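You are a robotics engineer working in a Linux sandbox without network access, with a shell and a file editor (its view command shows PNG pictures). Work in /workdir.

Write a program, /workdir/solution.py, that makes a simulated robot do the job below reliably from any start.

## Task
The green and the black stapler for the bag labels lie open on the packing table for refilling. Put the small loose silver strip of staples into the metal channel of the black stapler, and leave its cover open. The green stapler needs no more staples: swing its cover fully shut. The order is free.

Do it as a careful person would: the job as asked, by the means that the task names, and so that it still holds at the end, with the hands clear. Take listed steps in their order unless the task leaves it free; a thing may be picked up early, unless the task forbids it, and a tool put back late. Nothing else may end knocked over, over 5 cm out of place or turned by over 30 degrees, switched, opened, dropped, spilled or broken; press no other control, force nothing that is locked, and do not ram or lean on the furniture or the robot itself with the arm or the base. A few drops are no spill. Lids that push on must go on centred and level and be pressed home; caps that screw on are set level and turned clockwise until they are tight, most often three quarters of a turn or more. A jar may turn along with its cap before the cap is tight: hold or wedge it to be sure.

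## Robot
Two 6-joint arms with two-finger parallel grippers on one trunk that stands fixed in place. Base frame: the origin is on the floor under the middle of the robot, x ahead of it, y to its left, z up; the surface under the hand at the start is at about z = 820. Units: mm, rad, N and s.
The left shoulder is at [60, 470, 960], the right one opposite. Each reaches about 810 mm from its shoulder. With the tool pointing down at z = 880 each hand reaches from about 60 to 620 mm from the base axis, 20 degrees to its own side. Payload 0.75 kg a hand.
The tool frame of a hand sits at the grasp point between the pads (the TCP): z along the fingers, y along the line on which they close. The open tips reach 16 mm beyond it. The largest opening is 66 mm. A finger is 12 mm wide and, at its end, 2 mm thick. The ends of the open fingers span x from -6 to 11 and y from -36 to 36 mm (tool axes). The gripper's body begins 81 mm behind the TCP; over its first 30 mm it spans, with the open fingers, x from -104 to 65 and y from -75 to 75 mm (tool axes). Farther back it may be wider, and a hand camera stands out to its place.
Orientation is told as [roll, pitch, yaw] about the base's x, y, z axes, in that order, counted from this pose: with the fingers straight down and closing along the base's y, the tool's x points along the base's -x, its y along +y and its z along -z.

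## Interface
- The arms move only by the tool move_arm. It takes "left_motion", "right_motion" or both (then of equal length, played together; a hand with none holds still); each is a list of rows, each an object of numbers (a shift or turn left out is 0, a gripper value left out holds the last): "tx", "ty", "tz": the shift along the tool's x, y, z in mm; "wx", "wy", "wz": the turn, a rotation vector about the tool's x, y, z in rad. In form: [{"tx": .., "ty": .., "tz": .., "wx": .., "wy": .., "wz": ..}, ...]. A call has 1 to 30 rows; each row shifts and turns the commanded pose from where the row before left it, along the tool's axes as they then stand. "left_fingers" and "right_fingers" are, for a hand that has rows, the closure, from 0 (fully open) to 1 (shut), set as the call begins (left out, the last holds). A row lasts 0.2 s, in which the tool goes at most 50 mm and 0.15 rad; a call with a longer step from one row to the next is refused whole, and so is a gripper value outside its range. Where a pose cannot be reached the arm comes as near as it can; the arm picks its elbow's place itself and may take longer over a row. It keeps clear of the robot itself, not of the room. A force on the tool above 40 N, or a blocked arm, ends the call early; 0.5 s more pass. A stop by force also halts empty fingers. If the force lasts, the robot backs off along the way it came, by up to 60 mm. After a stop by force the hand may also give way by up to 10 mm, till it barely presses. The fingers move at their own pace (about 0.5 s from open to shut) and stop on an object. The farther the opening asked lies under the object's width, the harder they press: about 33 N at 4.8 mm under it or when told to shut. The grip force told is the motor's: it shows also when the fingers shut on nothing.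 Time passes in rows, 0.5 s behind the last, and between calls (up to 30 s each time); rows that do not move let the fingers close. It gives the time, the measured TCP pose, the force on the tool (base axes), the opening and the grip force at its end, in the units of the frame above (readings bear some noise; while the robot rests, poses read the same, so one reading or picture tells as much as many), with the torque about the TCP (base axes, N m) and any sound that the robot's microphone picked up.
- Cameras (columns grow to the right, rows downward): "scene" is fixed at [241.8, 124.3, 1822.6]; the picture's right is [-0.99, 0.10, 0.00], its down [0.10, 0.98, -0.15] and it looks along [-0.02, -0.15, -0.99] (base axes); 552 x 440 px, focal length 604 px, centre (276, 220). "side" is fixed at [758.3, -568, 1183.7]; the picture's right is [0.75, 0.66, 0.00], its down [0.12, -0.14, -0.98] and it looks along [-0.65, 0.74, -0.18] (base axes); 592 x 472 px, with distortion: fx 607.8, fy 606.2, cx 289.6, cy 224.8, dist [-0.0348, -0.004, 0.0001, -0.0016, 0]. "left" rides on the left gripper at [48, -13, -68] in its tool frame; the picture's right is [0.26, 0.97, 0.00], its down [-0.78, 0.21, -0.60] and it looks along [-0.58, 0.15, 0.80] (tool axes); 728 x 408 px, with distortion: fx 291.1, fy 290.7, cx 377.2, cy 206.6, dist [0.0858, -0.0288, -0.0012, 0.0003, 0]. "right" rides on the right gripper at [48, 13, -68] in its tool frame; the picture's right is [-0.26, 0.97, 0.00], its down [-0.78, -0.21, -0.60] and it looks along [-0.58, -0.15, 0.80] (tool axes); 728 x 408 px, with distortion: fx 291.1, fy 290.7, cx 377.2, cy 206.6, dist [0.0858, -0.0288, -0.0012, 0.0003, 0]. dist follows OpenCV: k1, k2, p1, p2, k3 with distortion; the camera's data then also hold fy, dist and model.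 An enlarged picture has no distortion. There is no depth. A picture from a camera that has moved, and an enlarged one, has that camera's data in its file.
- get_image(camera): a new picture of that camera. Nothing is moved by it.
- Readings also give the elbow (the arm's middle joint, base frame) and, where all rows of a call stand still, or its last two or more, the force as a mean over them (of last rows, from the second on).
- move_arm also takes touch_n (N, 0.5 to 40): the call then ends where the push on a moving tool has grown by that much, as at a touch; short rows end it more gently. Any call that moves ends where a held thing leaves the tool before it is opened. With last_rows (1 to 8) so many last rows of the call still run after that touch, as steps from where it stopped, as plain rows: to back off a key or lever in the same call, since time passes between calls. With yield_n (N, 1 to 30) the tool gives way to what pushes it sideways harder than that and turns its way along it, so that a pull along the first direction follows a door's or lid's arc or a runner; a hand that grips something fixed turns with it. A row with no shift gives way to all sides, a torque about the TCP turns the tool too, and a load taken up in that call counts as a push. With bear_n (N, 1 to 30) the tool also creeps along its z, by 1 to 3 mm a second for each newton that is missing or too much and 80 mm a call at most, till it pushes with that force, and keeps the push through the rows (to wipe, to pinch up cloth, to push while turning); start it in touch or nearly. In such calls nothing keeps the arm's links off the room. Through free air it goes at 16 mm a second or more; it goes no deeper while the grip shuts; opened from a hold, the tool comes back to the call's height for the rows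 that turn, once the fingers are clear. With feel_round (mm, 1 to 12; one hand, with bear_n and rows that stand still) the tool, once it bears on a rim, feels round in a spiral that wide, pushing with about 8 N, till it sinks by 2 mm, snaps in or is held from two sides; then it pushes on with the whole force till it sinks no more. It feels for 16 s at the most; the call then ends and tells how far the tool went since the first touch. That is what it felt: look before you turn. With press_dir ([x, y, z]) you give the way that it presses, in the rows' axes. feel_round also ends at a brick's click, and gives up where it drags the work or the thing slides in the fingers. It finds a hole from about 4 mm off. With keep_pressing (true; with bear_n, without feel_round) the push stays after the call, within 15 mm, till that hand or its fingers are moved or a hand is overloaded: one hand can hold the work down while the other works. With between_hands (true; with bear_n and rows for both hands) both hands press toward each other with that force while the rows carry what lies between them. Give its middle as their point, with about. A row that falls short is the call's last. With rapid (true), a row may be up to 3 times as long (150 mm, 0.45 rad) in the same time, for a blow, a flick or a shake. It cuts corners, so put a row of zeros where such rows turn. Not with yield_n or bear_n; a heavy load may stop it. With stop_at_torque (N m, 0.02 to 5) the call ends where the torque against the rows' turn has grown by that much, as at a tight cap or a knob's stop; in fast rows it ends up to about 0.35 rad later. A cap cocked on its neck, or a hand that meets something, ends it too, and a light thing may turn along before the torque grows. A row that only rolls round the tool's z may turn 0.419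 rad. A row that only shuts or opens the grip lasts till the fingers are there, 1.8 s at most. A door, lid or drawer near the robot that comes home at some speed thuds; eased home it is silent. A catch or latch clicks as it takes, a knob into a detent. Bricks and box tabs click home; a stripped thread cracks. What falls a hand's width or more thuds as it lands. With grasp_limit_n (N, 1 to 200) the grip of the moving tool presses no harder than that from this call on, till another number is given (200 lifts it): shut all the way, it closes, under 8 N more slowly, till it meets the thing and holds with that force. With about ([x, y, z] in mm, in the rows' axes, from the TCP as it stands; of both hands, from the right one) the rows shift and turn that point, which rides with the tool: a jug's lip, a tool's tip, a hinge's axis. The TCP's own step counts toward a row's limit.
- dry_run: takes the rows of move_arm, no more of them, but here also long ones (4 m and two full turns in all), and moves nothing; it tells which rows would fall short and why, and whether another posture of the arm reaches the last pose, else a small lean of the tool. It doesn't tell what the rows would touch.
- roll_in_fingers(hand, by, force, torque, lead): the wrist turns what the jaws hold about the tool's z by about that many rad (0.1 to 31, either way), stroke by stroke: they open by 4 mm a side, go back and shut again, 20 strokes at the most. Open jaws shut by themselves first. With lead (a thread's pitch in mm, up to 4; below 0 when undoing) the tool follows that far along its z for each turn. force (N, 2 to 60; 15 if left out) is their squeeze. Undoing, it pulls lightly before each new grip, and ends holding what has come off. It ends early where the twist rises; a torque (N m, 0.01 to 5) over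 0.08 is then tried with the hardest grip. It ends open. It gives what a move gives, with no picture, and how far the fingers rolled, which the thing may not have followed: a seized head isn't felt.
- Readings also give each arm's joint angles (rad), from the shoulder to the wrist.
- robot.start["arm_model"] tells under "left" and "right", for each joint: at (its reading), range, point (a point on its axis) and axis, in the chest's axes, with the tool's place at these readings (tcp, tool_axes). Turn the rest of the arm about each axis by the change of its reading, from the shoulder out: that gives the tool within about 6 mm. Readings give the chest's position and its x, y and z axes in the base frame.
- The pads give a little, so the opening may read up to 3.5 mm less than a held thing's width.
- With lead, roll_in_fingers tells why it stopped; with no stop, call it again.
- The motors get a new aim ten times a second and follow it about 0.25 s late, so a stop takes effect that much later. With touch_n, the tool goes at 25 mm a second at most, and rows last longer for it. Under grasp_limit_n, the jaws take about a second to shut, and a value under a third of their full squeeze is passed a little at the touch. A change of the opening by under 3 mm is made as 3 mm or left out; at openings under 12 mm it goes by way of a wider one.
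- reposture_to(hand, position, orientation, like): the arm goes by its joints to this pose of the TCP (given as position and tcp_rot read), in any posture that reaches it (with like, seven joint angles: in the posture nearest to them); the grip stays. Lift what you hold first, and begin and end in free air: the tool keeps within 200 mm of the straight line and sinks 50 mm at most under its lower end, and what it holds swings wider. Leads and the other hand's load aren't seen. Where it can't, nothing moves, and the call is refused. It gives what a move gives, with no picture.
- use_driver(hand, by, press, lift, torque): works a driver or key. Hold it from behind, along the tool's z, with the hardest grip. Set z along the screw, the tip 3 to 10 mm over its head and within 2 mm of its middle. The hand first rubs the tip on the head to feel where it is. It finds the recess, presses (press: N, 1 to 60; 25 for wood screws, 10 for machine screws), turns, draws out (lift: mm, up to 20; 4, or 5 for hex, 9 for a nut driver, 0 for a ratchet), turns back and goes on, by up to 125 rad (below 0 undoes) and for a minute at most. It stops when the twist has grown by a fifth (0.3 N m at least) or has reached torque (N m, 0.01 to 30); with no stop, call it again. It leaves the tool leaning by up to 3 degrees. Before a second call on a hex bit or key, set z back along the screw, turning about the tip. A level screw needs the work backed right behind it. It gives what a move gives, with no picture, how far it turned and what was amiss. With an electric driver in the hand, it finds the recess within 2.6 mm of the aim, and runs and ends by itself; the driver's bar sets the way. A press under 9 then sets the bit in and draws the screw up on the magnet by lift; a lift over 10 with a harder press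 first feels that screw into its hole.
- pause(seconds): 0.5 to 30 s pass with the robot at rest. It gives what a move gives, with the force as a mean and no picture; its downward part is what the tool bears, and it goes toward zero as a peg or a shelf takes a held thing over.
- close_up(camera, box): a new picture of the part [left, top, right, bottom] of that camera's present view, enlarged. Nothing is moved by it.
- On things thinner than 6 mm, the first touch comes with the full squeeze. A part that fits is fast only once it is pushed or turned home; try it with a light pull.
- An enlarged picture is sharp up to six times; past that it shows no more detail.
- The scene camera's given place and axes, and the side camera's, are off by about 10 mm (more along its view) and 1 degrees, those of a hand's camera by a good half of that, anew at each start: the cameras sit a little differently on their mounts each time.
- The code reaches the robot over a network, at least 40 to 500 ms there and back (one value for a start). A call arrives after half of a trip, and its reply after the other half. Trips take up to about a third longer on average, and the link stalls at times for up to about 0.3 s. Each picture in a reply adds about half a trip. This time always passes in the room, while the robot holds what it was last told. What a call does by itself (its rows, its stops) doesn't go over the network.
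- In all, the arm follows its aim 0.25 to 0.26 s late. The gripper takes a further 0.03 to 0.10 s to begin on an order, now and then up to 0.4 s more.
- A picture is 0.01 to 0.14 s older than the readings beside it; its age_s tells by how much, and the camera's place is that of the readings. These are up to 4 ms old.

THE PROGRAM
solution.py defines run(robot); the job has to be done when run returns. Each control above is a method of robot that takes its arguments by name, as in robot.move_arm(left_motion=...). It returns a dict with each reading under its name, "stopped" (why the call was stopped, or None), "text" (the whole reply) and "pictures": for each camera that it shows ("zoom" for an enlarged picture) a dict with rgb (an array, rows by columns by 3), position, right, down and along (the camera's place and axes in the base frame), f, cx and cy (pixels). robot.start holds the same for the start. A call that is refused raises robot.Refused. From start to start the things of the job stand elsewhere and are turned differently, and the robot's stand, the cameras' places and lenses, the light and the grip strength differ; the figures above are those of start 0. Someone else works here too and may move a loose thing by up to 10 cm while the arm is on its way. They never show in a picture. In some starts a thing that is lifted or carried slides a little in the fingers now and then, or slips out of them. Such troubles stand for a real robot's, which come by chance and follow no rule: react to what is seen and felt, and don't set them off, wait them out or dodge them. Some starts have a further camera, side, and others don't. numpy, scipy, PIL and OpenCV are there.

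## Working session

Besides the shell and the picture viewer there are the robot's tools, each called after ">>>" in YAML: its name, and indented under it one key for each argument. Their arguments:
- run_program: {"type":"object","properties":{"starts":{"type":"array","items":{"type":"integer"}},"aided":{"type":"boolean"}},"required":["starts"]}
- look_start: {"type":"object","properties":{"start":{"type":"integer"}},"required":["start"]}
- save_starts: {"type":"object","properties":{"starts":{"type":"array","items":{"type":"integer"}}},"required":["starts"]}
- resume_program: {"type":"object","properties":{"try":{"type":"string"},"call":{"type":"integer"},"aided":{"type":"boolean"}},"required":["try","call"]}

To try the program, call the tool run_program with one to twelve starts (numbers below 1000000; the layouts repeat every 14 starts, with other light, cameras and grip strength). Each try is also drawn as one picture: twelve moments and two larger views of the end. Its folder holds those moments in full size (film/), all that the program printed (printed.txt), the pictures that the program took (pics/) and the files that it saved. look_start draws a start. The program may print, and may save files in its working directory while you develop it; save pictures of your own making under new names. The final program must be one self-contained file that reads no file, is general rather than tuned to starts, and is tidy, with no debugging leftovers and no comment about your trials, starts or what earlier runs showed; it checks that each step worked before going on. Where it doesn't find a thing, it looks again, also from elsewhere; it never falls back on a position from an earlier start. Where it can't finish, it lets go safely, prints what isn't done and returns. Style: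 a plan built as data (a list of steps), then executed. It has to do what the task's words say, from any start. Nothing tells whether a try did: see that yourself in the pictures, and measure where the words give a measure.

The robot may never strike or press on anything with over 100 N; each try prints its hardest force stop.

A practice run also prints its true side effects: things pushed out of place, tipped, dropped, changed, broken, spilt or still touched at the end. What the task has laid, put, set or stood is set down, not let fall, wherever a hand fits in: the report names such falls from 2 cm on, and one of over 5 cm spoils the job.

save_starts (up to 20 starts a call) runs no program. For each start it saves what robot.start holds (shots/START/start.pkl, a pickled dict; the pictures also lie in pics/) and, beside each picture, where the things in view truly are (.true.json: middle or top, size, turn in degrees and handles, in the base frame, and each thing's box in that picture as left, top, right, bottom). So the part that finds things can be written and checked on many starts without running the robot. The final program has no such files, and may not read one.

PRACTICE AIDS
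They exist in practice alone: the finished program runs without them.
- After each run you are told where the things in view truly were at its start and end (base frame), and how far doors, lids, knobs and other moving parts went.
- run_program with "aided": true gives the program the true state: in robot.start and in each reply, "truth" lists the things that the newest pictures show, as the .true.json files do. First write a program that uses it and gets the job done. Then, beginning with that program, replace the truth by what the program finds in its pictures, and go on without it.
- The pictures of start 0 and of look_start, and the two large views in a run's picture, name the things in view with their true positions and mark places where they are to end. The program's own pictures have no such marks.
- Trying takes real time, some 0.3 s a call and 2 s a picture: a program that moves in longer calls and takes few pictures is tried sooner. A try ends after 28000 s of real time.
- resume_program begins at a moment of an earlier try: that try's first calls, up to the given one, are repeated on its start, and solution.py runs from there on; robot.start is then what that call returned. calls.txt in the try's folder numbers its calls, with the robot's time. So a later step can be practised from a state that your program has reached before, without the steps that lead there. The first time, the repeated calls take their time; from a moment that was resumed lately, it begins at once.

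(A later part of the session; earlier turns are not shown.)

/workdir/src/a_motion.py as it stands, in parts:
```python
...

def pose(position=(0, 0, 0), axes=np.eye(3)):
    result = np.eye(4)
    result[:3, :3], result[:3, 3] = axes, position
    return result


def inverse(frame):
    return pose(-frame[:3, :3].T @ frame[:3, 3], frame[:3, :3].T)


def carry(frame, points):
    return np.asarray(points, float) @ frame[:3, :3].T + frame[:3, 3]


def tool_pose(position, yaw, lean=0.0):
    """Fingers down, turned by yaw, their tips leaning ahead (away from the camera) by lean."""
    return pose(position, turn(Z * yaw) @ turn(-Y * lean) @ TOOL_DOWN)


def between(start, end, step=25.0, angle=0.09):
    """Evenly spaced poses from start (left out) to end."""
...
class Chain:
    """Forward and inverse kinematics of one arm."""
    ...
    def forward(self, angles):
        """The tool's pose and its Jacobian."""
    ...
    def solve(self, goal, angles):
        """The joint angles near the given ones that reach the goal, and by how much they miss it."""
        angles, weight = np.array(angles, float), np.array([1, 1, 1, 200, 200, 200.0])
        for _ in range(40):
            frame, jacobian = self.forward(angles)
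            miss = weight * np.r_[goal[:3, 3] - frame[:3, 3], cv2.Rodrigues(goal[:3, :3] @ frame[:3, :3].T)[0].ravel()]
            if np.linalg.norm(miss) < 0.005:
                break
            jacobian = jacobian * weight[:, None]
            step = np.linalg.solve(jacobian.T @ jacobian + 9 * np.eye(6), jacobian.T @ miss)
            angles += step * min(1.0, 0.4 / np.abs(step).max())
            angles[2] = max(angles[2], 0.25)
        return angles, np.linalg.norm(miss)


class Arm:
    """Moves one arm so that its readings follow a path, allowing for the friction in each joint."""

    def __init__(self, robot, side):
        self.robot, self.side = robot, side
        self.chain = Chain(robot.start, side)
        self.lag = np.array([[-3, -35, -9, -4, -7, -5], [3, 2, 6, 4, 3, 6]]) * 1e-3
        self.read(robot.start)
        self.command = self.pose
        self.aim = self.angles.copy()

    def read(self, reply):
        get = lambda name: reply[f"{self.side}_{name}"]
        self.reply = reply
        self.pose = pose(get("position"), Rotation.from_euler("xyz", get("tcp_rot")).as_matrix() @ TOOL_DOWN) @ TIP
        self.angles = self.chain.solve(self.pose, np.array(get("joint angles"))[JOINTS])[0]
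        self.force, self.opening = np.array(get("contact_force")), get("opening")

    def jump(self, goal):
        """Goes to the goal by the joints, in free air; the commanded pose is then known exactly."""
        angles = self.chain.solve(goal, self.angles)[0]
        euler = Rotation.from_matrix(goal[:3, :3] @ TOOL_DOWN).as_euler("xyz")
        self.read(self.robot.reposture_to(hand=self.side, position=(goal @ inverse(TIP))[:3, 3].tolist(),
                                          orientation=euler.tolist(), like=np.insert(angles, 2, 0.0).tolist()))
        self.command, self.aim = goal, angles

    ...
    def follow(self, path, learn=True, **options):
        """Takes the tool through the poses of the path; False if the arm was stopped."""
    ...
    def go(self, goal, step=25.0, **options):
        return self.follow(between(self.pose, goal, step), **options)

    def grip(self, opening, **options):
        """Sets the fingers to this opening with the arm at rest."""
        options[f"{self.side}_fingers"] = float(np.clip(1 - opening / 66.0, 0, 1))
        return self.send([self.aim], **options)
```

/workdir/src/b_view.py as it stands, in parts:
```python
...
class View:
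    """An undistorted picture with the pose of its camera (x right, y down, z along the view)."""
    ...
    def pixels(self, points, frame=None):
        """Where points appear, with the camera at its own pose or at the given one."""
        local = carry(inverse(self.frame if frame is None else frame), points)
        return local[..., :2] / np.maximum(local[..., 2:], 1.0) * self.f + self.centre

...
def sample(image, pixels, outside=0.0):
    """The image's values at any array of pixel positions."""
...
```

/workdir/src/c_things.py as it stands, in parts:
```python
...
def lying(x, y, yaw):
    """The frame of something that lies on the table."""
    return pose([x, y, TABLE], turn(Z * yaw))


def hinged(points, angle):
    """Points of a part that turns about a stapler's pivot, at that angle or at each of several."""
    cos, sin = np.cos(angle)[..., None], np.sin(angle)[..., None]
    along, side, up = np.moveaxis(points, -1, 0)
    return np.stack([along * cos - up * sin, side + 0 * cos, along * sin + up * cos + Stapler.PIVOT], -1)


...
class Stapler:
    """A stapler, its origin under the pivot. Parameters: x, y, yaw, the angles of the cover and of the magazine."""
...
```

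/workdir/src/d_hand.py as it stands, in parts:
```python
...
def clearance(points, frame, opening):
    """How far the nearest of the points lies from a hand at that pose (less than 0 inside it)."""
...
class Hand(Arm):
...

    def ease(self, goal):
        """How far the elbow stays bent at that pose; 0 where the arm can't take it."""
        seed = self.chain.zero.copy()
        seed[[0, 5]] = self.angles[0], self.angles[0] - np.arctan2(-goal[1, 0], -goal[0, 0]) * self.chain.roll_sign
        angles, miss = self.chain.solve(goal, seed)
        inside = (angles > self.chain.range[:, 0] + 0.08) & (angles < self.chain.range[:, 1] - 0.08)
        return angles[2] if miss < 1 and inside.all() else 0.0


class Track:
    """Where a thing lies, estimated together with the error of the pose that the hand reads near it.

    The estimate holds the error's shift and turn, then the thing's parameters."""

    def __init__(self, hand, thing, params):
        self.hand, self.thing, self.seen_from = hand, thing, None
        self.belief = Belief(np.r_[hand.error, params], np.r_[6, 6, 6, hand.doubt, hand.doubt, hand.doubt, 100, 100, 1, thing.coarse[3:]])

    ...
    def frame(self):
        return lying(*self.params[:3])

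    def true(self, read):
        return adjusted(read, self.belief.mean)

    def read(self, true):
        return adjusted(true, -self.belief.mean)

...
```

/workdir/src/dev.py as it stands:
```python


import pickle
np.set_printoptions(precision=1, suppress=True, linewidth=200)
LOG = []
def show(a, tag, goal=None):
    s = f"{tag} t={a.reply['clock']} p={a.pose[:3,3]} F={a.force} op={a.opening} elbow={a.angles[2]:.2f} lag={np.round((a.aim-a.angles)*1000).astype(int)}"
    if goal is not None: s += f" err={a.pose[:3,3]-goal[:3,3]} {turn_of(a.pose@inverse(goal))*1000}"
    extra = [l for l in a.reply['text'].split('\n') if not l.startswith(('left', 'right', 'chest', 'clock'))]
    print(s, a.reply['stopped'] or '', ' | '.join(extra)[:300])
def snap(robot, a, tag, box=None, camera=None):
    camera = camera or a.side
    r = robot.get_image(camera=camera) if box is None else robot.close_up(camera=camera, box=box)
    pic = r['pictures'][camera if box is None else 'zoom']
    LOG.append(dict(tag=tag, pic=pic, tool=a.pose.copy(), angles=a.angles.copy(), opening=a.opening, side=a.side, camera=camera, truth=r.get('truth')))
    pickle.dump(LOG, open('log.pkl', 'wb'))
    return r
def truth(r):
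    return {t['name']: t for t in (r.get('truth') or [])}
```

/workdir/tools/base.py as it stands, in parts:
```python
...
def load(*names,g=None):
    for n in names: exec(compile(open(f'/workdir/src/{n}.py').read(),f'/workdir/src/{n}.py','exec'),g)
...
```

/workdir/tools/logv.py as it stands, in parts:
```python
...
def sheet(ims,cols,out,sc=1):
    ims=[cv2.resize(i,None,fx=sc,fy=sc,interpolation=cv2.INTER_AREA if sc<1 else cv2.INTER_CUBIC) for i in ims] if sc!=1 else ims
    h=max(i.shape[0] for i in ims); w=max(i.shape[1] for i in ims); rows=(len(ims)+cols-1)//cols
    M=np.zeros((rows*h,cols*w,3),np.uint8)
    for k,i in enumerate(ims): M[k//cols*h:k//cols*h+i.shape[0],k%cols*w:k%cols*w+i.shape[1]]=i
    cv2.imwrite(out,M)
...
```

```bash
cd /workdir && cat tools/off.py tools/trk1.py tools/spot1.py tools/base.py tools/logv.py tools/cross.py tools/mont.py; ls runs runs/009_start1 runs/009_start1/pics | head -80; python3 -c "
import json
print(json.dumps(json.load(open('shots/0/pics/000_scene.true.json')),indent=None))" 2>/dev/null || ls shots/0 shots/0/pics
```

```text
# offline stand-ins for the logged runs 009*
from base import *
import time
load('a_motion','b_view','c_things','d_hand',g=globals())
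class H: pass
def hand(L,side):
    h=H(); h.error=np.zeros(6); h.doubt=0.06; c='c'+side[0]
    v=View(L[c+'66']['pic']); h.nominal=inverse(L[c+'66']['tool']@TIP)@v.frame
    b=Belief(np.zeros(6),[5.5]*3+[.008]*3)
    for t in(c+'66',c+'10'): b,s=fit_fingers(View(L[t]['pic']),b,h.nominal,L[t]['opening'])
    h.mount=adjusted(h.nominal,b.mean); return h
def view(L,h,t):
    v=View(L[t]['pic']); v.hand=v.frame@inverse(h.nominal); v.tag=t
    for c in fingers(L[t]['opening'],55): v.hide(c,h.mount,4)
    return v
def logs(pat='009*'):
    for r in sorted(glob.glob('/workdir/runs/'+pat)): yield r.split('start')[1],{e['tag']:e for e in pickle.load(open(r+'/log.pkl','rb'))}
def tr(L,t):
    return {x['name']:x for x in L[t]['truth']}
def pic(v,T,tag='',sc=1):
    e,s=T.last[:2]; im=draw(v,e[s>0.3],tag=f'{tag} {v.tag} {T.support:.2f}',sc=sc); return draw(v,e[s<=0.3],col=(0,0,255),im=im,sc=sc)
from off import *
ims=[]
for n,L in logs():
    h=hand(L,'left'); t=tr(L,'b0'); th=Stapler('b',124.7,DARK); p=np.r_[t['black stapler cover']['pivot'][:2],-.785,th.OPEN,th.RISE]
    T=Track(h,th,p); d=np.array([60,60,.3,.02,0]); o=n
    for k,tag in enumerate(('b0','cl66','b1','b2','b3')):
        v=view(L,h,tag); t0=time.time(); ok=T.spot(v,p-d,p+d) if k==0 else T.match(v)
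        o+=f' {T.support:.2f}'
        if n in sys.argv[1:] and k!=3: ims.append(pic(v,T,n))
    print(o,T.score.round(2),T.belief.mean[:3],np.degrees(T.belief.mean[3:6]),T.params[:2]-p[:2],np.degrees(T.params[2:]),round(time.time()-t0,2))
    th=Strip(); t=tr(L,'s0')['staple strip']; p=np.r_[t['centre'][:2],np.radians(t['yaw'])]; T=Track(h,th,p); d=np.array([100,100,1.6]); o='   '
    for k,tag in enumerate(('s0','s1','s2')):
        if tag not in L: continue
        v=view(L,h,tag); ok=T.spot(v,p-d,p+d) if k==0 else T.match(v); o+=f' {T.support:.2f}'
    print(o,T.score.round(2),T.belief.mean[:3],np.degrees(T.belief.mean[3:6]),T.params[:2]-p[:2],np.degrees(T.params[2]-p[2]).round(1),np.sqrt(np.diag(T.belief.cov))[2:6]*[1,57,57,57])
sheet(ims,2,'/workdir/view/m.png')
from base import *
import time
load('a_motion','b_view','c_things',g=globals())
TH=dict(strip=Strip(),black=Stapler('b',124.7,DARK),green=Stapler('g',105.3,GREEN))
def tr(start,n):
    t={t['name']:t for f in glob.glob(f'/workdir/shots/{start%14}/pics/*.true.json') for t in json.load(open(f))['things']}
    if n=='strip': return np.r_[t['staple strip']['centre'][:2],np.radians(t['staple strip']['yaw'])]
    return np.r_[np.array(t['green stapler cover']['pivot'][:2])+[0,230*(n=='black')],np.radians([-45,139,14])]
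if __name__=='__main__':
  ims=[]
  for r in sorted(glob.glob('/workdir/runs/009*')):
    L={e['tag']:e for e in pickle.load(open(r+'/log.pkl','rb'))}
    e=L['scene']; v=View(e['pic']); o=r[-3:]
    for n,th in TH.items():
        t0=time.time(); lo,hi=[150,-480,-4],[620,480,4]
        if n!='strip': lo,hi=lo+[th.OPEN-.05,th.RISE],hi+[th.OPEN,th.RISE]
        p,s=spot(v,th,lo,hi); t=tr(int(r.split('start')[1]),n); m=180 if n=='strip' else 360
        o+=f' | {n} {s:.2f} {np.round(p[:2]-t[:2])} {(np.degrees(p[2]-t[2])+m/2)%m-m/2:.0f} {time.time()-t0:.1f}s'
    print(o)
    c=colour_classes(v); ims.append((np.dstack([c[...,GREY]-c[...,DARK]*0.5,c[...,GREEN]+c[...,GREY]-c[...,DARK],c[...,WOOD]*0.5+c[...,GREY]-c[...,DARK]]).clip(0,1)*255).astype(np.uint8))
  sheet(ims,3,'/workdir/view/m.png',0.9)
import sys,pickle,glob,json
sys.path.insert(0,'/workdir/tools')
from logv import sheet
def load(*names,g=None):
    for n in names: exec(compile(open(f'/workdir/src/{n}.py').read(),f'/workdir/src/{n}.py','exec'),g)
import numpy as np, cv2
np.set_printoptions(precision=2,suppress=True,linewidth=200)
def draw(view,ends,pts=None,w=None,sc=1,gamma=0.7,col=(0,255,0),im=None,tag=None):
    if im is None:
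        im=np.ascontiguousarray(view.rgb[...,::-1]); im=(255*(im/255.)**gamma).astype(np.uint8)
        if sc!=1: im=cv2.resize(im,None,fx=sc,fy=sc,interpolation=cv2.INTER_CUBIC)
    P=lambda p: tuple(np.clip(np.round(((p+0.5)*sc-0.5)*16),-1e6,1e6).astype(int).tolist())
    for a,b in ends: cv2.line(im,P(a*0.8+b*0.2),P(a*0.2+b*0.8),col,1,cv2.LINE_AA,4)
    if pts is not None:
        for p,k in zip(pts,w):
            if k>0: cv2.circle(im,P(p),24,(0,0,255),-1,cv2.LINE_AA,4)
    if tag: cv2.putText(im,tag,(4,14),0,0.5,(0,255,255),1)
    return im
import sys,pickle,cv2,numpy as np
def sheet(ims,cols,out,sc=1):
    ims=[cv2.resize(i,None,fx=sc,fy=sc,interpolation=cv2.INTER_AREA if sc<1 else cv2.INTER_CUBIC) for i in ims] if sc!=1 else ims
    h=max(i.shape[0] for i in ims); w=max(i.shape[1] for i in ims); rows=(len(ims)+cols-1)//cols
    M=np.zeros((rows*h,cols*w,3),np.uint8)
    for k,i in enumerate(ims): M[k//cols*h:k//cols*h+i.shape[0],k%cols*w:k%cols*w+i.shape[1]]=i
    cv2.imwrite(out,M)
def bgr(e,gamma=1):
    im=np.ascontiguousarray(e['pic']['rgb'][...,::-1])
    if gamma!=1: im=(255*(im/255.)**gamma).astype(np.uint8)
    cv2.putText(im,e['tag'],(4,14),0,0.5,(0,255,255),1); return im
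if __name__=='__main__':
    L=pickle.load(open(sys.argv[1]+'/log.pkl','rb')); tags=sys.argv[6:]
    if not tags: print([e['tag'] for e in L])
    else: sheet([bgr(e,float(sys.argv[5])) for t in tags for e in L if e['tag']==t],int(sys.argv[3]),sys.argv[2],float(sys.argv[4]))
# cross.py out cols scale gamma runglob tags...  : same tags across runs
import sys,glob,pickle
from logv import *
ims=[]
for r in sorted(glob.glob('/workdir/runs/'+sys.argv[5])):
    L=pickle.load(open(r+'/log.pkl','rb'))
    for t in sys.argv[6:]:
        for e in L:
            if e['tag']==t: e['tag']=r.split('start')[1]+' '+t; ims.append(bgr(e,float(sys.argv[4])))
sheet(ims,int(sys.argv[2]),sys.argv[1],float(sys.argv[3]))
import sys,cv2,numpy as np
out=sys.argv[1]; cols=int(sys.argv[2]); sc=float(sys.argv[3]); fs=sys.argv[4:]
ims=[]
for f in fs:
    im=cv2.imread(f)
    if im is None: continue
    im=cv2.resize(im,None,fx=sc,fy=sc,interpolation=cv2.INTER_AREA if sc<1 else cv2.INTER_CUBIC)
    cv2.putText(im,'/'.join(f.split('/')[-3:]).replace('/pics',''),(4,14),0,0.45,(0,255,255),1)
    ims.append(im)
h=max(i.shape[0] for i in ims); w=max(i.shape[1] for i in ims)
rows=(len(ims)+cols-1)//cols
M=np.zeros((rows*h,cols*w,3),np.uint8)
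for k,i in enumerate(ims):
    M[k//cols*h:k//cols*h+i.shape[0],k%cols*w:k%cols*w+i.shape[1]]=i
cv2.imwrite(out,M)
runs:
002_start0
003_start0
004_start2
005_start2
006_start2
007_start0
009_start1
009_start11
009_start3
009_start5
009_start8
009_start9

runs/009_start1:
calls.txt
film
film.png
log.pkl
pics
printed.txt
solution.py

runs/009_start1/pics:
000_left.json
000_left.png
000_right.json
000_right.png
000_scene.json
000_scene.png
000_side.json
000_side.png
003_scene.json
003_scene.png
004_zoom.json
004_zoom.png
005_zoom.json
005_zoom.png
006_zoom.json
006_zoom.png
008_right.json
008_right.png
009_zoom.json
009_zoom.png
011_zoom.json
011_zoom.png
015_right.json
015_right.png
024_right.json
024_right.png
027_right.json
027_right.png
029_right.json
029_right.png
038_right.json
038_right.png
041_right.json
041_right.png
045_left.json
045_left.png
046_zoom.json
046_zoom.png
048_zoom.json
048_zoom.png
050_zoom.json
050_zoom.png
053_zoom.json
053_zoom.png
055_zoom.json
055_zoom.png
060_left.json
060_left.png
062_zoom.json
062_zoom.png
064_zoom.json
064_zoom.png
{"time_s": 0.0, "things": [{"name": "staple strip", "centre": [419.0, 202.0, 822.0], "size": [25.0, 9.0, 5.0], "yaw": 165.0, "tilt": 0, "foot_top_z": [820.0, 825.0], "box": [170, 378, 186, 386]}, {"name": "black stapler staple channel", "top": [382.0, 28.0, 848.0], "size": [85.0, 11.0], "yaw": -45.0}, {"name": "green stapler cover", "centre": [300.0, -120.0, 865.0], "handles": [[278.0, -98.0, 894.0]], "moves": "turns", "axis": [-0.71, -0.71, 0.0], "pivot": [330.0, -150.0, 839.0], "now": 125.0, "shut_open": [4.0, 125.0], "box": [211, 158, 256, 191]}, {"name": "black stapler cover", "centre": [295.0, 115.0, 872.0], "handles": [[269.0, 141.0, 906.0]], "moves": "turns", "axis": [-0.71, -0.71, 0.0], "pivot": [330.0, 80.0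, 839.0], "now": 125.0, "shut_open": [4.0, 125.0]}, {"name": "black stapler magazine", "centre": [372.0, 38.0, 845.0], "moves": "turns", "axis": [-0.71, -0.71, 0.0], "pivot": [330.0, 80.0, 839.0], "now": 14.0, "shut_open": [14.0, 0.0], "box": [167, 250, 198, 277]}, {"name": "black stapler", "centre": [369.0, 41.0, 835.0], "size": [139.0, 29.0, 30.0], "yaw": -45.0, "tilt": 0, "foot_top_z": [820.0, 850.0], "box": [165, 247, 200, 282]}, {"name": "green stapler magazine", "centre": [365.0, -185.0, 843.0], "moves": "turns", "axis": [-0.71, -0.71, 0.0], "pivot": [330.0, -150.0, 839.0], "now": 14.0, "shut_open": [14.0, 0.0], "box": [166, 121, 214, 164]}, {"name": "green stapler", "centre": [362.0, -182.0, 835.0], "size": [120.0, 29.0, 30.0], "yaw": -45.0, "tilt": 0, "foot_top_z": [820.0, 850.0], "box": [164, 122, 225, 175]}, {"name": "paper label", "centre": [482.0, 48.0, 820.0], "corners": [[500.0, 19.0, 820.0], [494.0, 80.0, 820.0], [464.0, 77.0, 820.0], [470.0, 16.0, 820.0]], "top_z": 820.0, "own_corners": [[470.0, 16.0, 820.0], [500.0, 19.0, 820.0], [494.0, 80.0, 820.0], [464.0, 77.0, 820.0]], "lies_open": 1.0, "box": [121, 270, 141, 286]}, {"name": "sweet bun", "centre": [514.0, 131.0, 839.0], "corners": [[537.0, 117.0, 839.0], [528.0, 153.0, 839.0], [491.0, 143.0, 839.0], [502.0, 106.0, 839.0]], "top_z": 857.0, "box": [97, 325, 131, 359]}, {"name": "sweet bun", "centre": [513.0, 188.0, 838.0], "corners": [[538.0, 177.0, 834.0], [518.0, 212.0, 839.0], [487.0, 193.0, 839.0], [502.0, 163.0, 834.0]], "top_z": 857.0, "box": [99, 363, 134, 396]}, {"name": "sweet bun", "centre": [571.0, 129.0, 839.0], "corners": [[593.0, 144.0, 834.0], [555.0, 149.0, 834.0], [550.0, 114.0, 834.0], [591.0, 111.0, 839.0]], "top_z": 858.0, "box": [60, 331, 96, 363]}, {"name": "open film bag", "centre":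 [571.0, 157.0, 835.0], "corners": [[681.0, 83.0, 830.0], [682.0, 228.0, 839.0], [455.0, 225.0, 843.0], [455.0, 91.0, 840.0]], "top_z": 862.0, "box": [10, 318, 153, 417]}, {"name": "sweet bun", "centre": [571.0, 187.0, 839.0], "corners": [[588.0, 169.0, 831.0], [585.0, 207.0, 839.0], [549.0, 202.0, 838.0], [555.0, 164.0, 838.0]], "top_z": 857.0, "box": [63, 365, 97, 400]}, {"name": "paper label", "centre": [493.0, 305.0, 821.0], "corners": [[521.0, 285.0, 820.0], [492.0, 339.0, 821.0], [465.0, 325.0, 821.0], [494.0, 270.0, 820.0]], "top_z": 821.0, "own_corners": [[492.0, 339.0, 821.0], [465.0, 325.0, 821.0], [494.0, 270.0, 820.0], [521.0, 285.0, 820.0]], "lies_open": 1.0}, {"name": "paper label", "centre": [532.0, 262.0, 821.0], "corners": [[566.0, 266.0, 820.0], [550.0, 291.0, 821.0], [498.0, 258.0, 821.0], [514.0, 233.0, 820.0]], "top_z": 821.0, "own_corners": [[498.0, 258.0, 821.0], [514.0, 233.0, 820.0], [566.0, 266.0, 820.0], [550.0, 291.0, 821.0]], "lies_open": 1.0, "box": [89, 408, 131, 440]}]}
```

View /workdir/start0/pics/000_scene.png

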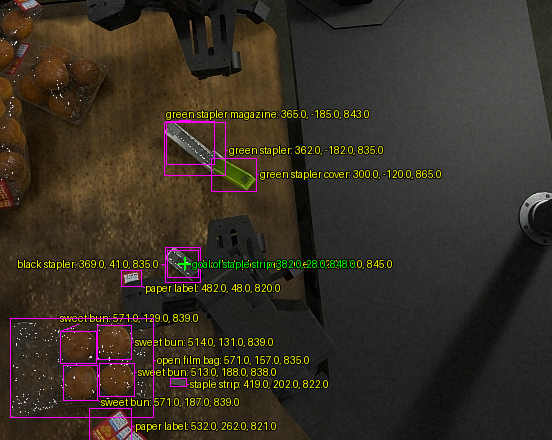

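View /workdir/start0/pics/000_side.png

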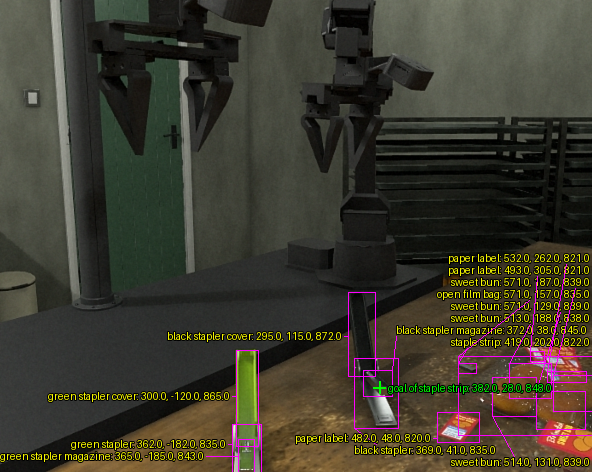

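```bash
cd /workdir && python3 tools/cross.py view/m.png 3 0.66 0.7 '009_start[135]' b0 b1 b3 && python3 tools/cross.py view/m2.png 3 0.66 0.7 '009_start[158]' s0 s1 s2
```

```text
(no output)
```

View /workdir/view/m.png

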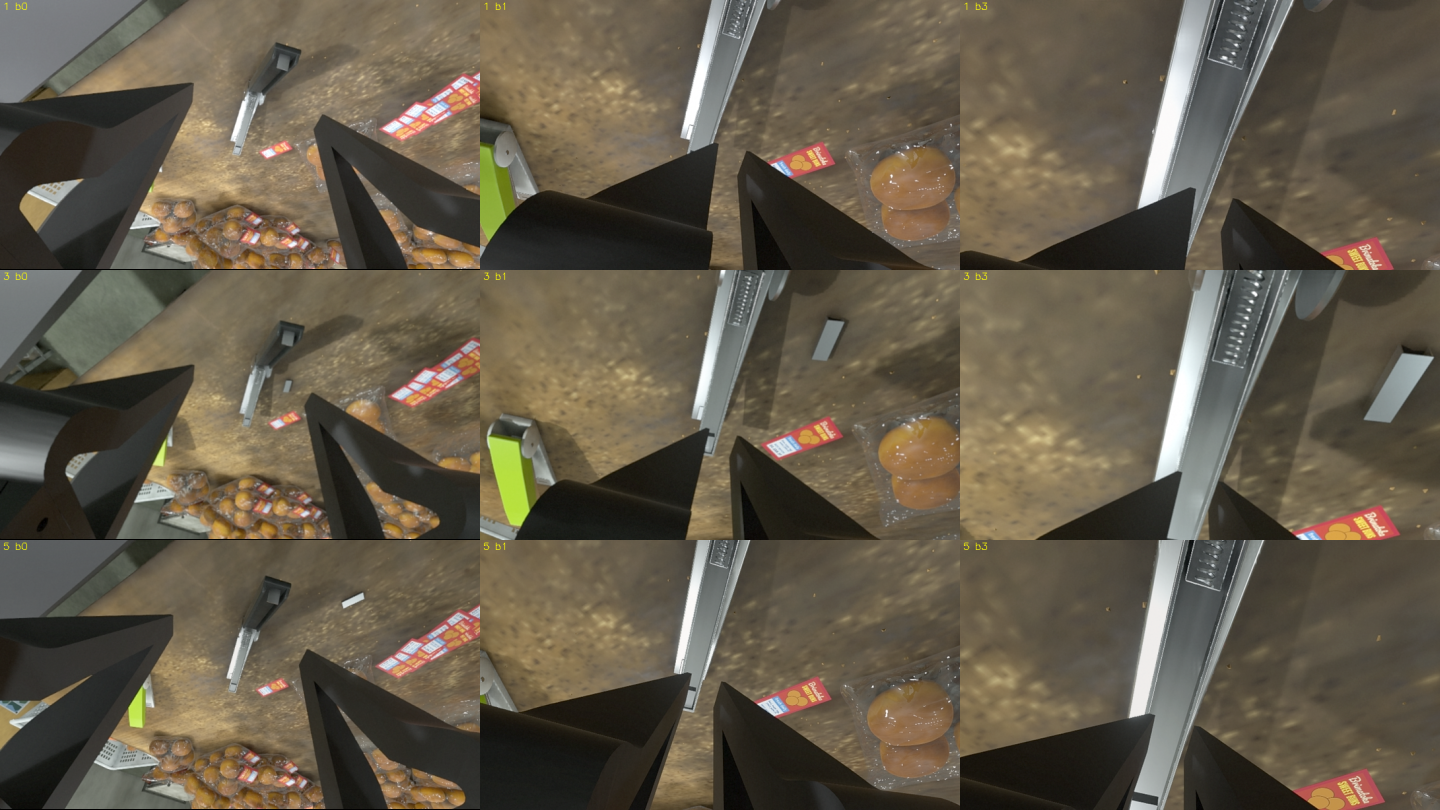

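View /workdir/view/m2.png

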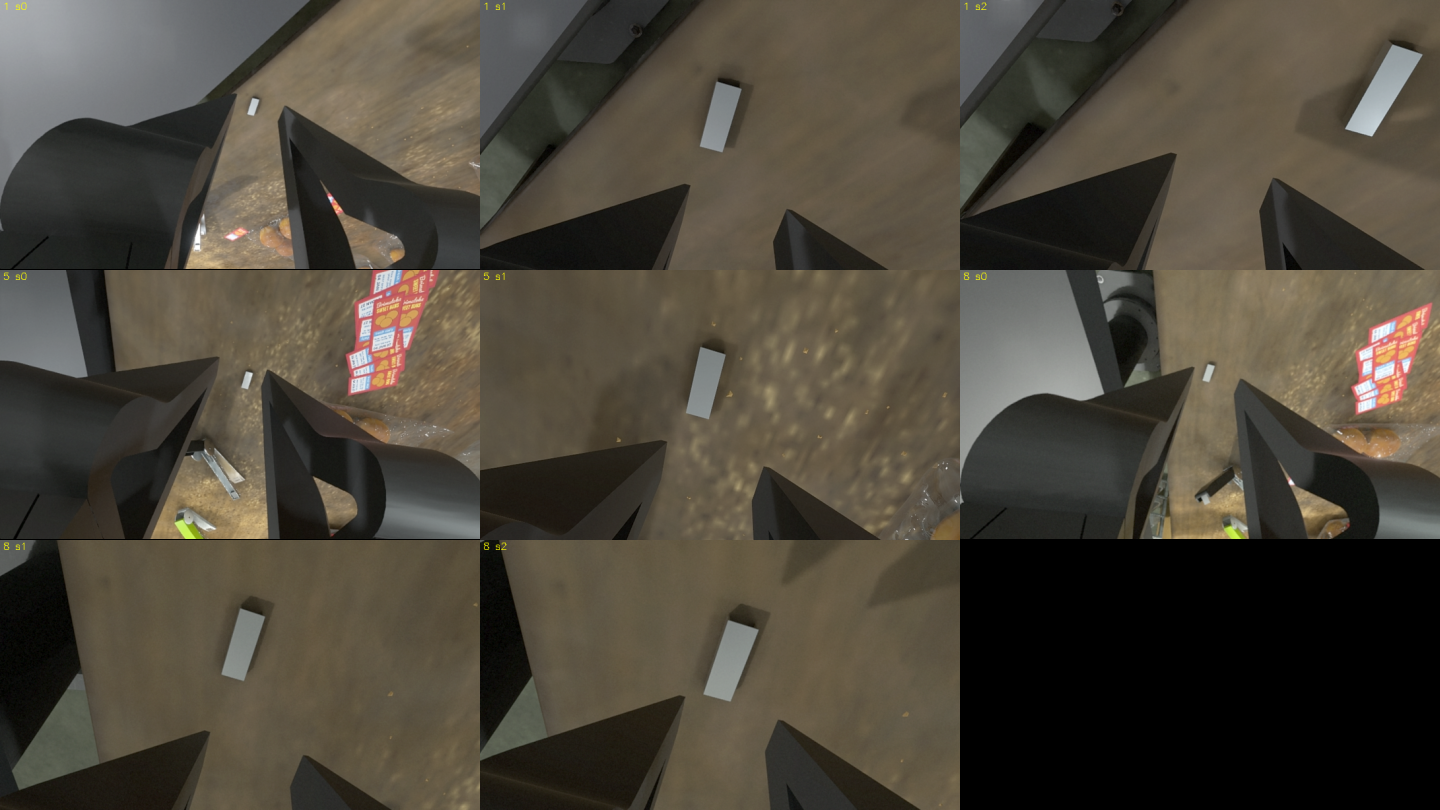

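```bash
cd /workdir && python3 - <<'EOF'
import re
p='src/a_motion.py'; s=open(p).read()
s=s.replace('''        return angles, np.linalg.norm(miss)

''','''        return angles, np.linalg.norm(miss)

    def posture(self, goal):
        """The joint angles that reach the goal in the arm's usual posture; None if there are none."""
        angles, present, wanted = self.zero.copy(), self.tool[:3, 0], goal[:3, 0]
        angles[5] += np.arctan2(np.cross(present, wanted) @ self.axes[5], present @ wanted)
        angles, miss = self.solve(goal, angles)
        angles[5] = wrapped(angles[5])
        inside = (angles > self.range[:, 0] + 0.06) & (angles < self.range[:, 1] - 0.06)
        return angles if miss < 1 and inside.all() else None

    def ease(self, goal):
        """How far the elbow is bent at that pose (a nearly straight arm can't tell forces); 0 if it is out of reach."""
        angles = self.posture(goal)
        return 0.0 if angles is None else angles[2]

    def line(self, start, end, step=25.0):
        """Poses along the straight line from start (left out) to end, turning the way that the wrist allows."""
        first, last = self.posture(start), self.posture(end)
        if first is None or last is None or abs(last[5] - first[5]) < 2:
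            return between(start, end, step)
        middle = pose((start[:3, 3] + end[:3, 3]) / 2, self.forward((first + last) / 2)[0][:3, :3])
        return between(start, middle, step) + between(middle, end, step)

''',1)
s=s.replace('''def pose(position''','''def wrapped(angle, period=2 * np.pi):
    return (angle + period / 2) % period - period / 2


def pose(position''',1)
s=s.replace('''        return self.follow(between(self.pose, goal, step), **options)
''','''        return self.follow(self.chain.line(self.pose, goal, step), **options)

    def settle(self, goal, tolerance, tries=5, **options):
        """Goes to the goal and corrects till the readings are within the tolerance (mm, or one for each tool axis)."""
        for _ in range(tries):
            if not self.go(goal, **options):
                return False
            if (np.abs((inverse(goal) @ self.pose)[:3, 3]) < tolerance).all():
                break
        return True
''',1)
open(p,'w').write(s)
p='src/d_hand.py'; s=open(p).read()
a=s.index('    def ease(self, goal):'); b=s.index('class Track:')
s=s[:a].rstrip()+'\n\n\n'+s[b:]
open(p,'w').write(s)
EOF
cat > tools/reach.py <<'EOF'
from base import *
load('a_motion','b_view','c_things','d_hand',g=globals())
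def tr(start):
    t={t['name']:t for f in glob.glob(f'/workdir/shots/{start}/pics/*.true.json') for t in json.load(open(f))['things']}
    return np.r_[t['staple strip']['centre'][:2],np.radians(t['staple strip']['yaw'])], np.r_[np.array(t['green stapler cover']['pivot'][:2])+[0,230],np.radians([-45,139,14])]
if __name__=='__main__':
  B=Stapler('b',123,DARK)
  for n in range(14):
    st=pickle.load(open(f'/workdir/shots/{n}/start.pkl','rb')); C=Chain(st,'left'); sp,bp=tr(n)
    body=carry(lying(*bp[:3]),B.body(bp)); rel=carry(inverse(lying(*bp[:3])),[*sp[:2],820])
    o=f'{n:2d} rel {rel[:2].round()} ins'
    for tau in (0,8,16):
        g=tool_pose(carry(lying(*bp[:3]),hinged(np.array([[66,0,0.]]),B.RISE))[0],bp[2],np.radians(14+tau)); o+=f' {C.ease(g):.2f}/{clearance(carry(lying(*bp[:3]),hinged(B.cover,bp[3])),g,20):.0f}'
    for flip in (0,np.pi):
        o+=f' | yaw {np.degrees(wrapped(sp[2]+flip)):4.0f}'
        for tau in (-8,0,8,16):
            g=tool_pose([*sp[:2],822],sp[2]+flip,np.radians(tau)); o+=f' {C.ease(g):.2f}/{clearance(body,g,20):3.0f}'
    print(o)
EOF
cd tools && python3 reach.py
```

```text
 0 rel [-23. 149.] ins 1.41/50 1.57/36 1.72/19 | yaw  165 1.77/ 10 1.64/ 16 1.50/ 25 1.35/ 40 | yaw  -15 1.50/ 43 1.64/ 31 1.77/ 25 1.90/ 19
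 1 rel [-232.   93.] ins 0.78/50 1.05/36 1.25/19 | yaw  -56 2.11/ 26 2.22/ 40 2.33/ 51 2.44/ 58 | yaw  124 0.00/ 75 0.00/ 64 0.00/ 50 0.00/ 34
 2 rel [-119.  103.] ins 1.41/50 1.57/36 1.72/19 | yaw  -21 1.96/ 15 2.08/ 15 2.19/ 15 2.30/ 15 | yaw  159 2.19/ 15 2.08/ 15 1.96/ 15 1.85/ 18
 3 rel [37. 57.] ins 0.93/50 1.17/36 1.35/19 | yaw  143 1.06/ -2 0.78/ 13 0.00/ 18 0.00/ 19 | yaw  -37 0.00/ 21 0.78/ 11 1.06/  1 1.27/ -8
 4 rel [-182.  201.] ins 1.41/50 1.57/36 1.72/19 | yaw  -25 2.12/130 2.24/130 2.35/130 2.46/130 | yaw  155 0.00/130 0.00/130 0.00/130 0.00/130
 5 rel [-72. 123.] ins 1.41/50 1.57/36 1.72/19 | yaw  -89 1.79/  5 1.88/ 10 1.96/ 14 2.04/ 18 | yaw   91 1.96/ 16 1.88/ 10 1.79/  5 1.70/  1
 6 rel [-163.  170.] ins 1.41/50 1.57/36 1.72/19 | yaw  -80 2.13/ 24 2.21/ 38 2.28/ 48 2.34/ 56 | yaw  100 2.28/ 72 2.21/ 62 2.13/ 54 2.05/ 45
 7 rel [ 8. 74.] ins 0.00/50 0.82/36 1.07/19 | yaw   31 0.61/ 11 0.69/  6 0.75/ -3 0.79/ -7 | yaw -149 0.75/ -6 0.69/  2 0.61/ 10 0.49/ 24
 8 rel [-201.  107.] ins 0.00/50 0.82/36 1.07/19 | yaw   78 2.05/ 65 1.98/ 54 1.91/ 41 1.83/ 25 | yaw -102 1.91/ 17 1.98/ 30 2.05/ 41 2.11/ 50
 9 rel [-198.  102.] ins 1.15/50 1.34/36 1.50/19 | yaw  146 2.36/ 32 2.25/ 32 2.14/ 32 2.03/ 32 | yaw  -34 2.14/ 32 2.25/ 32 2.35/ 32 2.46/ 34
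10 rel [-151.  200.] ins 0.00/50 0.82/36 1.07/19 | yaw -100 1.67/ 64 1.73/ 78 1.78/ 89 1.83/ 96 | yaw   80 1.78/113 1.73/102 1.67/ 88 1.60/ 71
11 rel [-202.   80.] ins 0.93/50 1.17/36 1.35/19 | yaw -141 2.13/ 32 2.13/ 32 2.11/ 32 2.09/ 32 | yaw   39 2.11/ 32 2.13/ 32 2.13/ 32 2.13/ 32
12 rel [44. 51.] ins 0.93/50 1.17/36 1.35/19 | yaw -135 0.66/ 14 0.69/ 19 0.71/ 25 0.71/ 29 | yaw   45 0.71/ 28 0.69/ 23 0.66/ 18 0.61/ 12
13 rel [-172.   81.] ins 1.41/50 1.57/36 1.72/19 | yaw -109 2.23/-16 2.28/ -3 2.33/ 12 2.37/ 28 | yaw   71 2.33/ 25 2.28/ 13 2.23/  0 2.17/ -7
```

```bash
cd /workdir && cat > src/t_shape.py <<'EOF'
def run(robot):
    A=Arm(robot,'right'); B=Arm(robot,'left'); B.jump(tool_pose([300,520,1120],0))
    W=View(robot.start['pictures']['side'])
    c=np.array([400,-200,1020.]); d=c-W.frame[:3,3]; y0=np.arctan2(d[1],d[0])-np.pi
    for k,(yw,op) in enumerate(((y0,22),(y0+np.pi/2,22),(y0+np.pi,22),(y0-np.pi/2,66))):
        A.jump(tool_pose(c,yw)); A.grip(op); show(A,f'{k}')
        p=W.pixels(c+Z*90); h=W.size/2/1.5; p=np.clip(p,h,W.size-h)
        snap(robot,A,f'v{k}',box=[int(q) for q in np.r_[p-h,p+h]],camera='side')
EOF
tools/build.sh src/a_motion.py src/b_view.py src/dev.py src/t_shape.py; cat tools/build.sh
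```

```text
#!/bin/bash
cd /workdir; cat "$@" > solution.py; python3 -m py_compile solution.py && rm -rf __pycache__
```

>>> run_program:
  starts: [0]

```text
start 0: the program ran to its end; ended at 20 s after 13 calls; force stops 0; side effects: none; picture: runs/010_start0/film.png
truly, at the start (base frame, mm): staple strip middle [419.0, 202.0, 822.0], turned 165.0 degrees; black stapler staple channel top [382.0, 28.0, 848.0], turned -45.0 degrees; green stapler cover middle [300.0, -120.0, 865.0], turned to 125.0 degrees (shut 4.0, open 125.0); black stapler cover middle [295.0, 115.0, 872.0], turned to 125.0 degrees (shut 4.0, open 125.0); black stapler magazine middle [372.0, 38.0, 845.0], turned to 14.0 degrees (shut 14.0, open 0.0); black stapler middle [369.0, 41.0, 835.0], turned -45.0 degrees; green stapler magazine middle [365.0, -185.0, 843.0], turned to 14.0 degrees (shut 14.0, open 0.0); green stapler middle [362.0, -182.0, 835.0], turned -45.0 degrees; paper label middle [482.0, 48.0, 820.0], its own corners [[470.0, 16.0, 820.0], [500.0, 19.0, 820.0], [494.0, 80.0, 820.0], [464.0, 77.0, 820.0]], 100% lying open; sweet bun middle [514.0, 131.0, 839.0]; sweet bun middle [513.0, 188.0, 838.0]; sweet bun middle [571.0, 129.0, 839.0]; open film bag middle [571.0, 157.0, 835.0]; sweet bun middle [571.0, 187.0, 839.0]; paper label middle [493.0, 305.0, 821.0], its own corners [[492.0, 339.0, 821.0], [465.0, 325.0, 821.0], [494.0, 270.0, 820.0], [521.0, 285.0, 820.0]], 100% lying open; paper label middle [532.0, 262.0, 821.0], its own corners [[498.0, 258.0, 821.0], [514.0, 233.0, 820.0], [566.0, 266.0, 820.0], [550.0, 291.0, 821.0]], 100% lying open
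truly, at the end (base frame, mm): staple strip middle [419.0, 202.0, 822.0], turned 165.0 degrees; black stapler staple channel top [382.0, 28.0, 848.0], turned -45.0 degrees; green stapler cover middle [300.0, -120.0, 865.0], turned to 125.0 degrees (shut 4.0, open 125.0); green stapler magazine middle [365.0, -185.0, 843.0], turned to 14.0 degrees (shut 14.0, open 0.0); green stapler middle [362.0, -182.0, 835.0], turned -45.0 degrees; labelled bun bag middle [588.0, -322.0, 856.0], turned -120.0 degrees; black stapler magazine middle [372.0, 38.0, 845.0], turned to 14.0 degrees (shut 14.0, open 0.0); labelled bun bag middle [688.0, -255.0, 948.0], turned 5.0 degrees; labelled bun bag middle [681.0, -179.0, 907.0], turned 7.0 degrees; black stapler middle [369.0, 41.0, 835.0], turned -45.0 degrees; paper label middle [482.0, 48.0, 820.0], its own corners [[470.0, 16.0, 820.0], [500.0, 19.0, 820.0], [494.0, 80.0, 820.0], [464.0, 77.0, 820.0]], 100% lying open; labelled bun bag middle [693.0, -204.0, 851.0], turned 3.0 degrees; black stapler cover middle [295.0, 115.0, 872.0], turned to 125.0 degrees (shut 4.0, open 125.0); labelled bun bag middle [678.0, -387.0, 864.0], turned 126.0 degrees; paper label middle [486.0, 368.0, 820.0], its own corners [[452.0, 365.0, 820.0], [467.0, 339.0, 820.0], [520.0, 370.0, 820.0], [505.0, 396.0, 820.0]], 100% lying open; paper label middle [490.0, 350.0, 820.0], its own corners [[457.0, 341.0, 820.0], [476.0, 318.0, 820.0], [523.0, 358.0, 820.0], [504.0, 381.0, 821.0]], 100% lying open
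truly, parts that move: green stapler cover turns from 4 (shut) to 125 (open) degrees: 125 at the start, 125 to 125 on the way, 125 at the end; black stapler cover turns from 4 (shut) to 125 (open) degrees: 125 at the start, 125 to 125 on the way, 125 at the end; black stapler magazine turns from 14 (shut) to 0 (open) degrees: 14 at the start, 14 to 14 on the way, 14 at the end; green stapler magazine turns from 14 (shut) to 0 (open) degrees: 14 at the start, 14 to 14 on the way, 14 at the end
0 t=5.1 p=[ 399.6 -199.9 1018.7] F=[-2.9 -1.   2.5] op=22.2 elbow=1.31 lag=[ 0 -3  0 -1 -2  2]  
1 t=8.8 p=[ 399.6 -200.2 1016.9] F=[-8.  -5.5 -2.1] op=22.2 elbow=1.31 lag=[ 0 -4 -4 -1  1 -4]  
2 t=12.6 p=[ 399.5 -200.4 1015.8] F=[3.9 2.5 5.3] op=22.2 elbow=1.31 lag=[ 0 -6 -5 -1  0 -5]  
3 t=19.7 p=[ 399.2 -200.4 1015.3] F=[6.  3.3 3.3] op=66.0 elbow=1.32 lag=[    0    -7    -6    -1     1 -6279]
```

```bash
cd /workdir && cat > tools/shape.py <<'EOF'
from base import *
load('a_motion','b_view',g=globals())
L=pickle.load(open('/workdir/runs/010_start0/log.pkl','rb')); ims=[]
for k,e in enumerate(L):
    v=View(e['pic']); T=e['tool']
    a=np.arange(-130,130,0.4); h=np.arange(230,-20,-0.4); A,H=np.meshgrid(a,h)
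    P=np.stack([A*(k%2),A*(1-k%2),-H],-1)
    im=sample(v.rgb,v.pixels(carry(T,P)))[...,::-1]; im=(255*(np.clip(im/150.,0,1))**0.7).astype(np.uint8).copy()
    for q in range(-100,101,50): x=int((q+130)/.4); cv2.line(im,(x,0),(x,700),(0,120,0),1); cv2.putText(im,('y' if k%2==0 else 'x')+str(q),(x,12),0,.4,(0,255,255))
    for q in range(0,221,50): y=int((230-q)/.4); cv2.line(im,(0,y),(700,y),(0,120,0),1); cv2.putText(im,str(q),(0,y),0,.4,(0,255,255))
    ims.append(im)
sheet(ims,2,'/workdir/view/m.png',0.9)
EOF
cd tools && python3 shape.py
```

```text
(no output)
```

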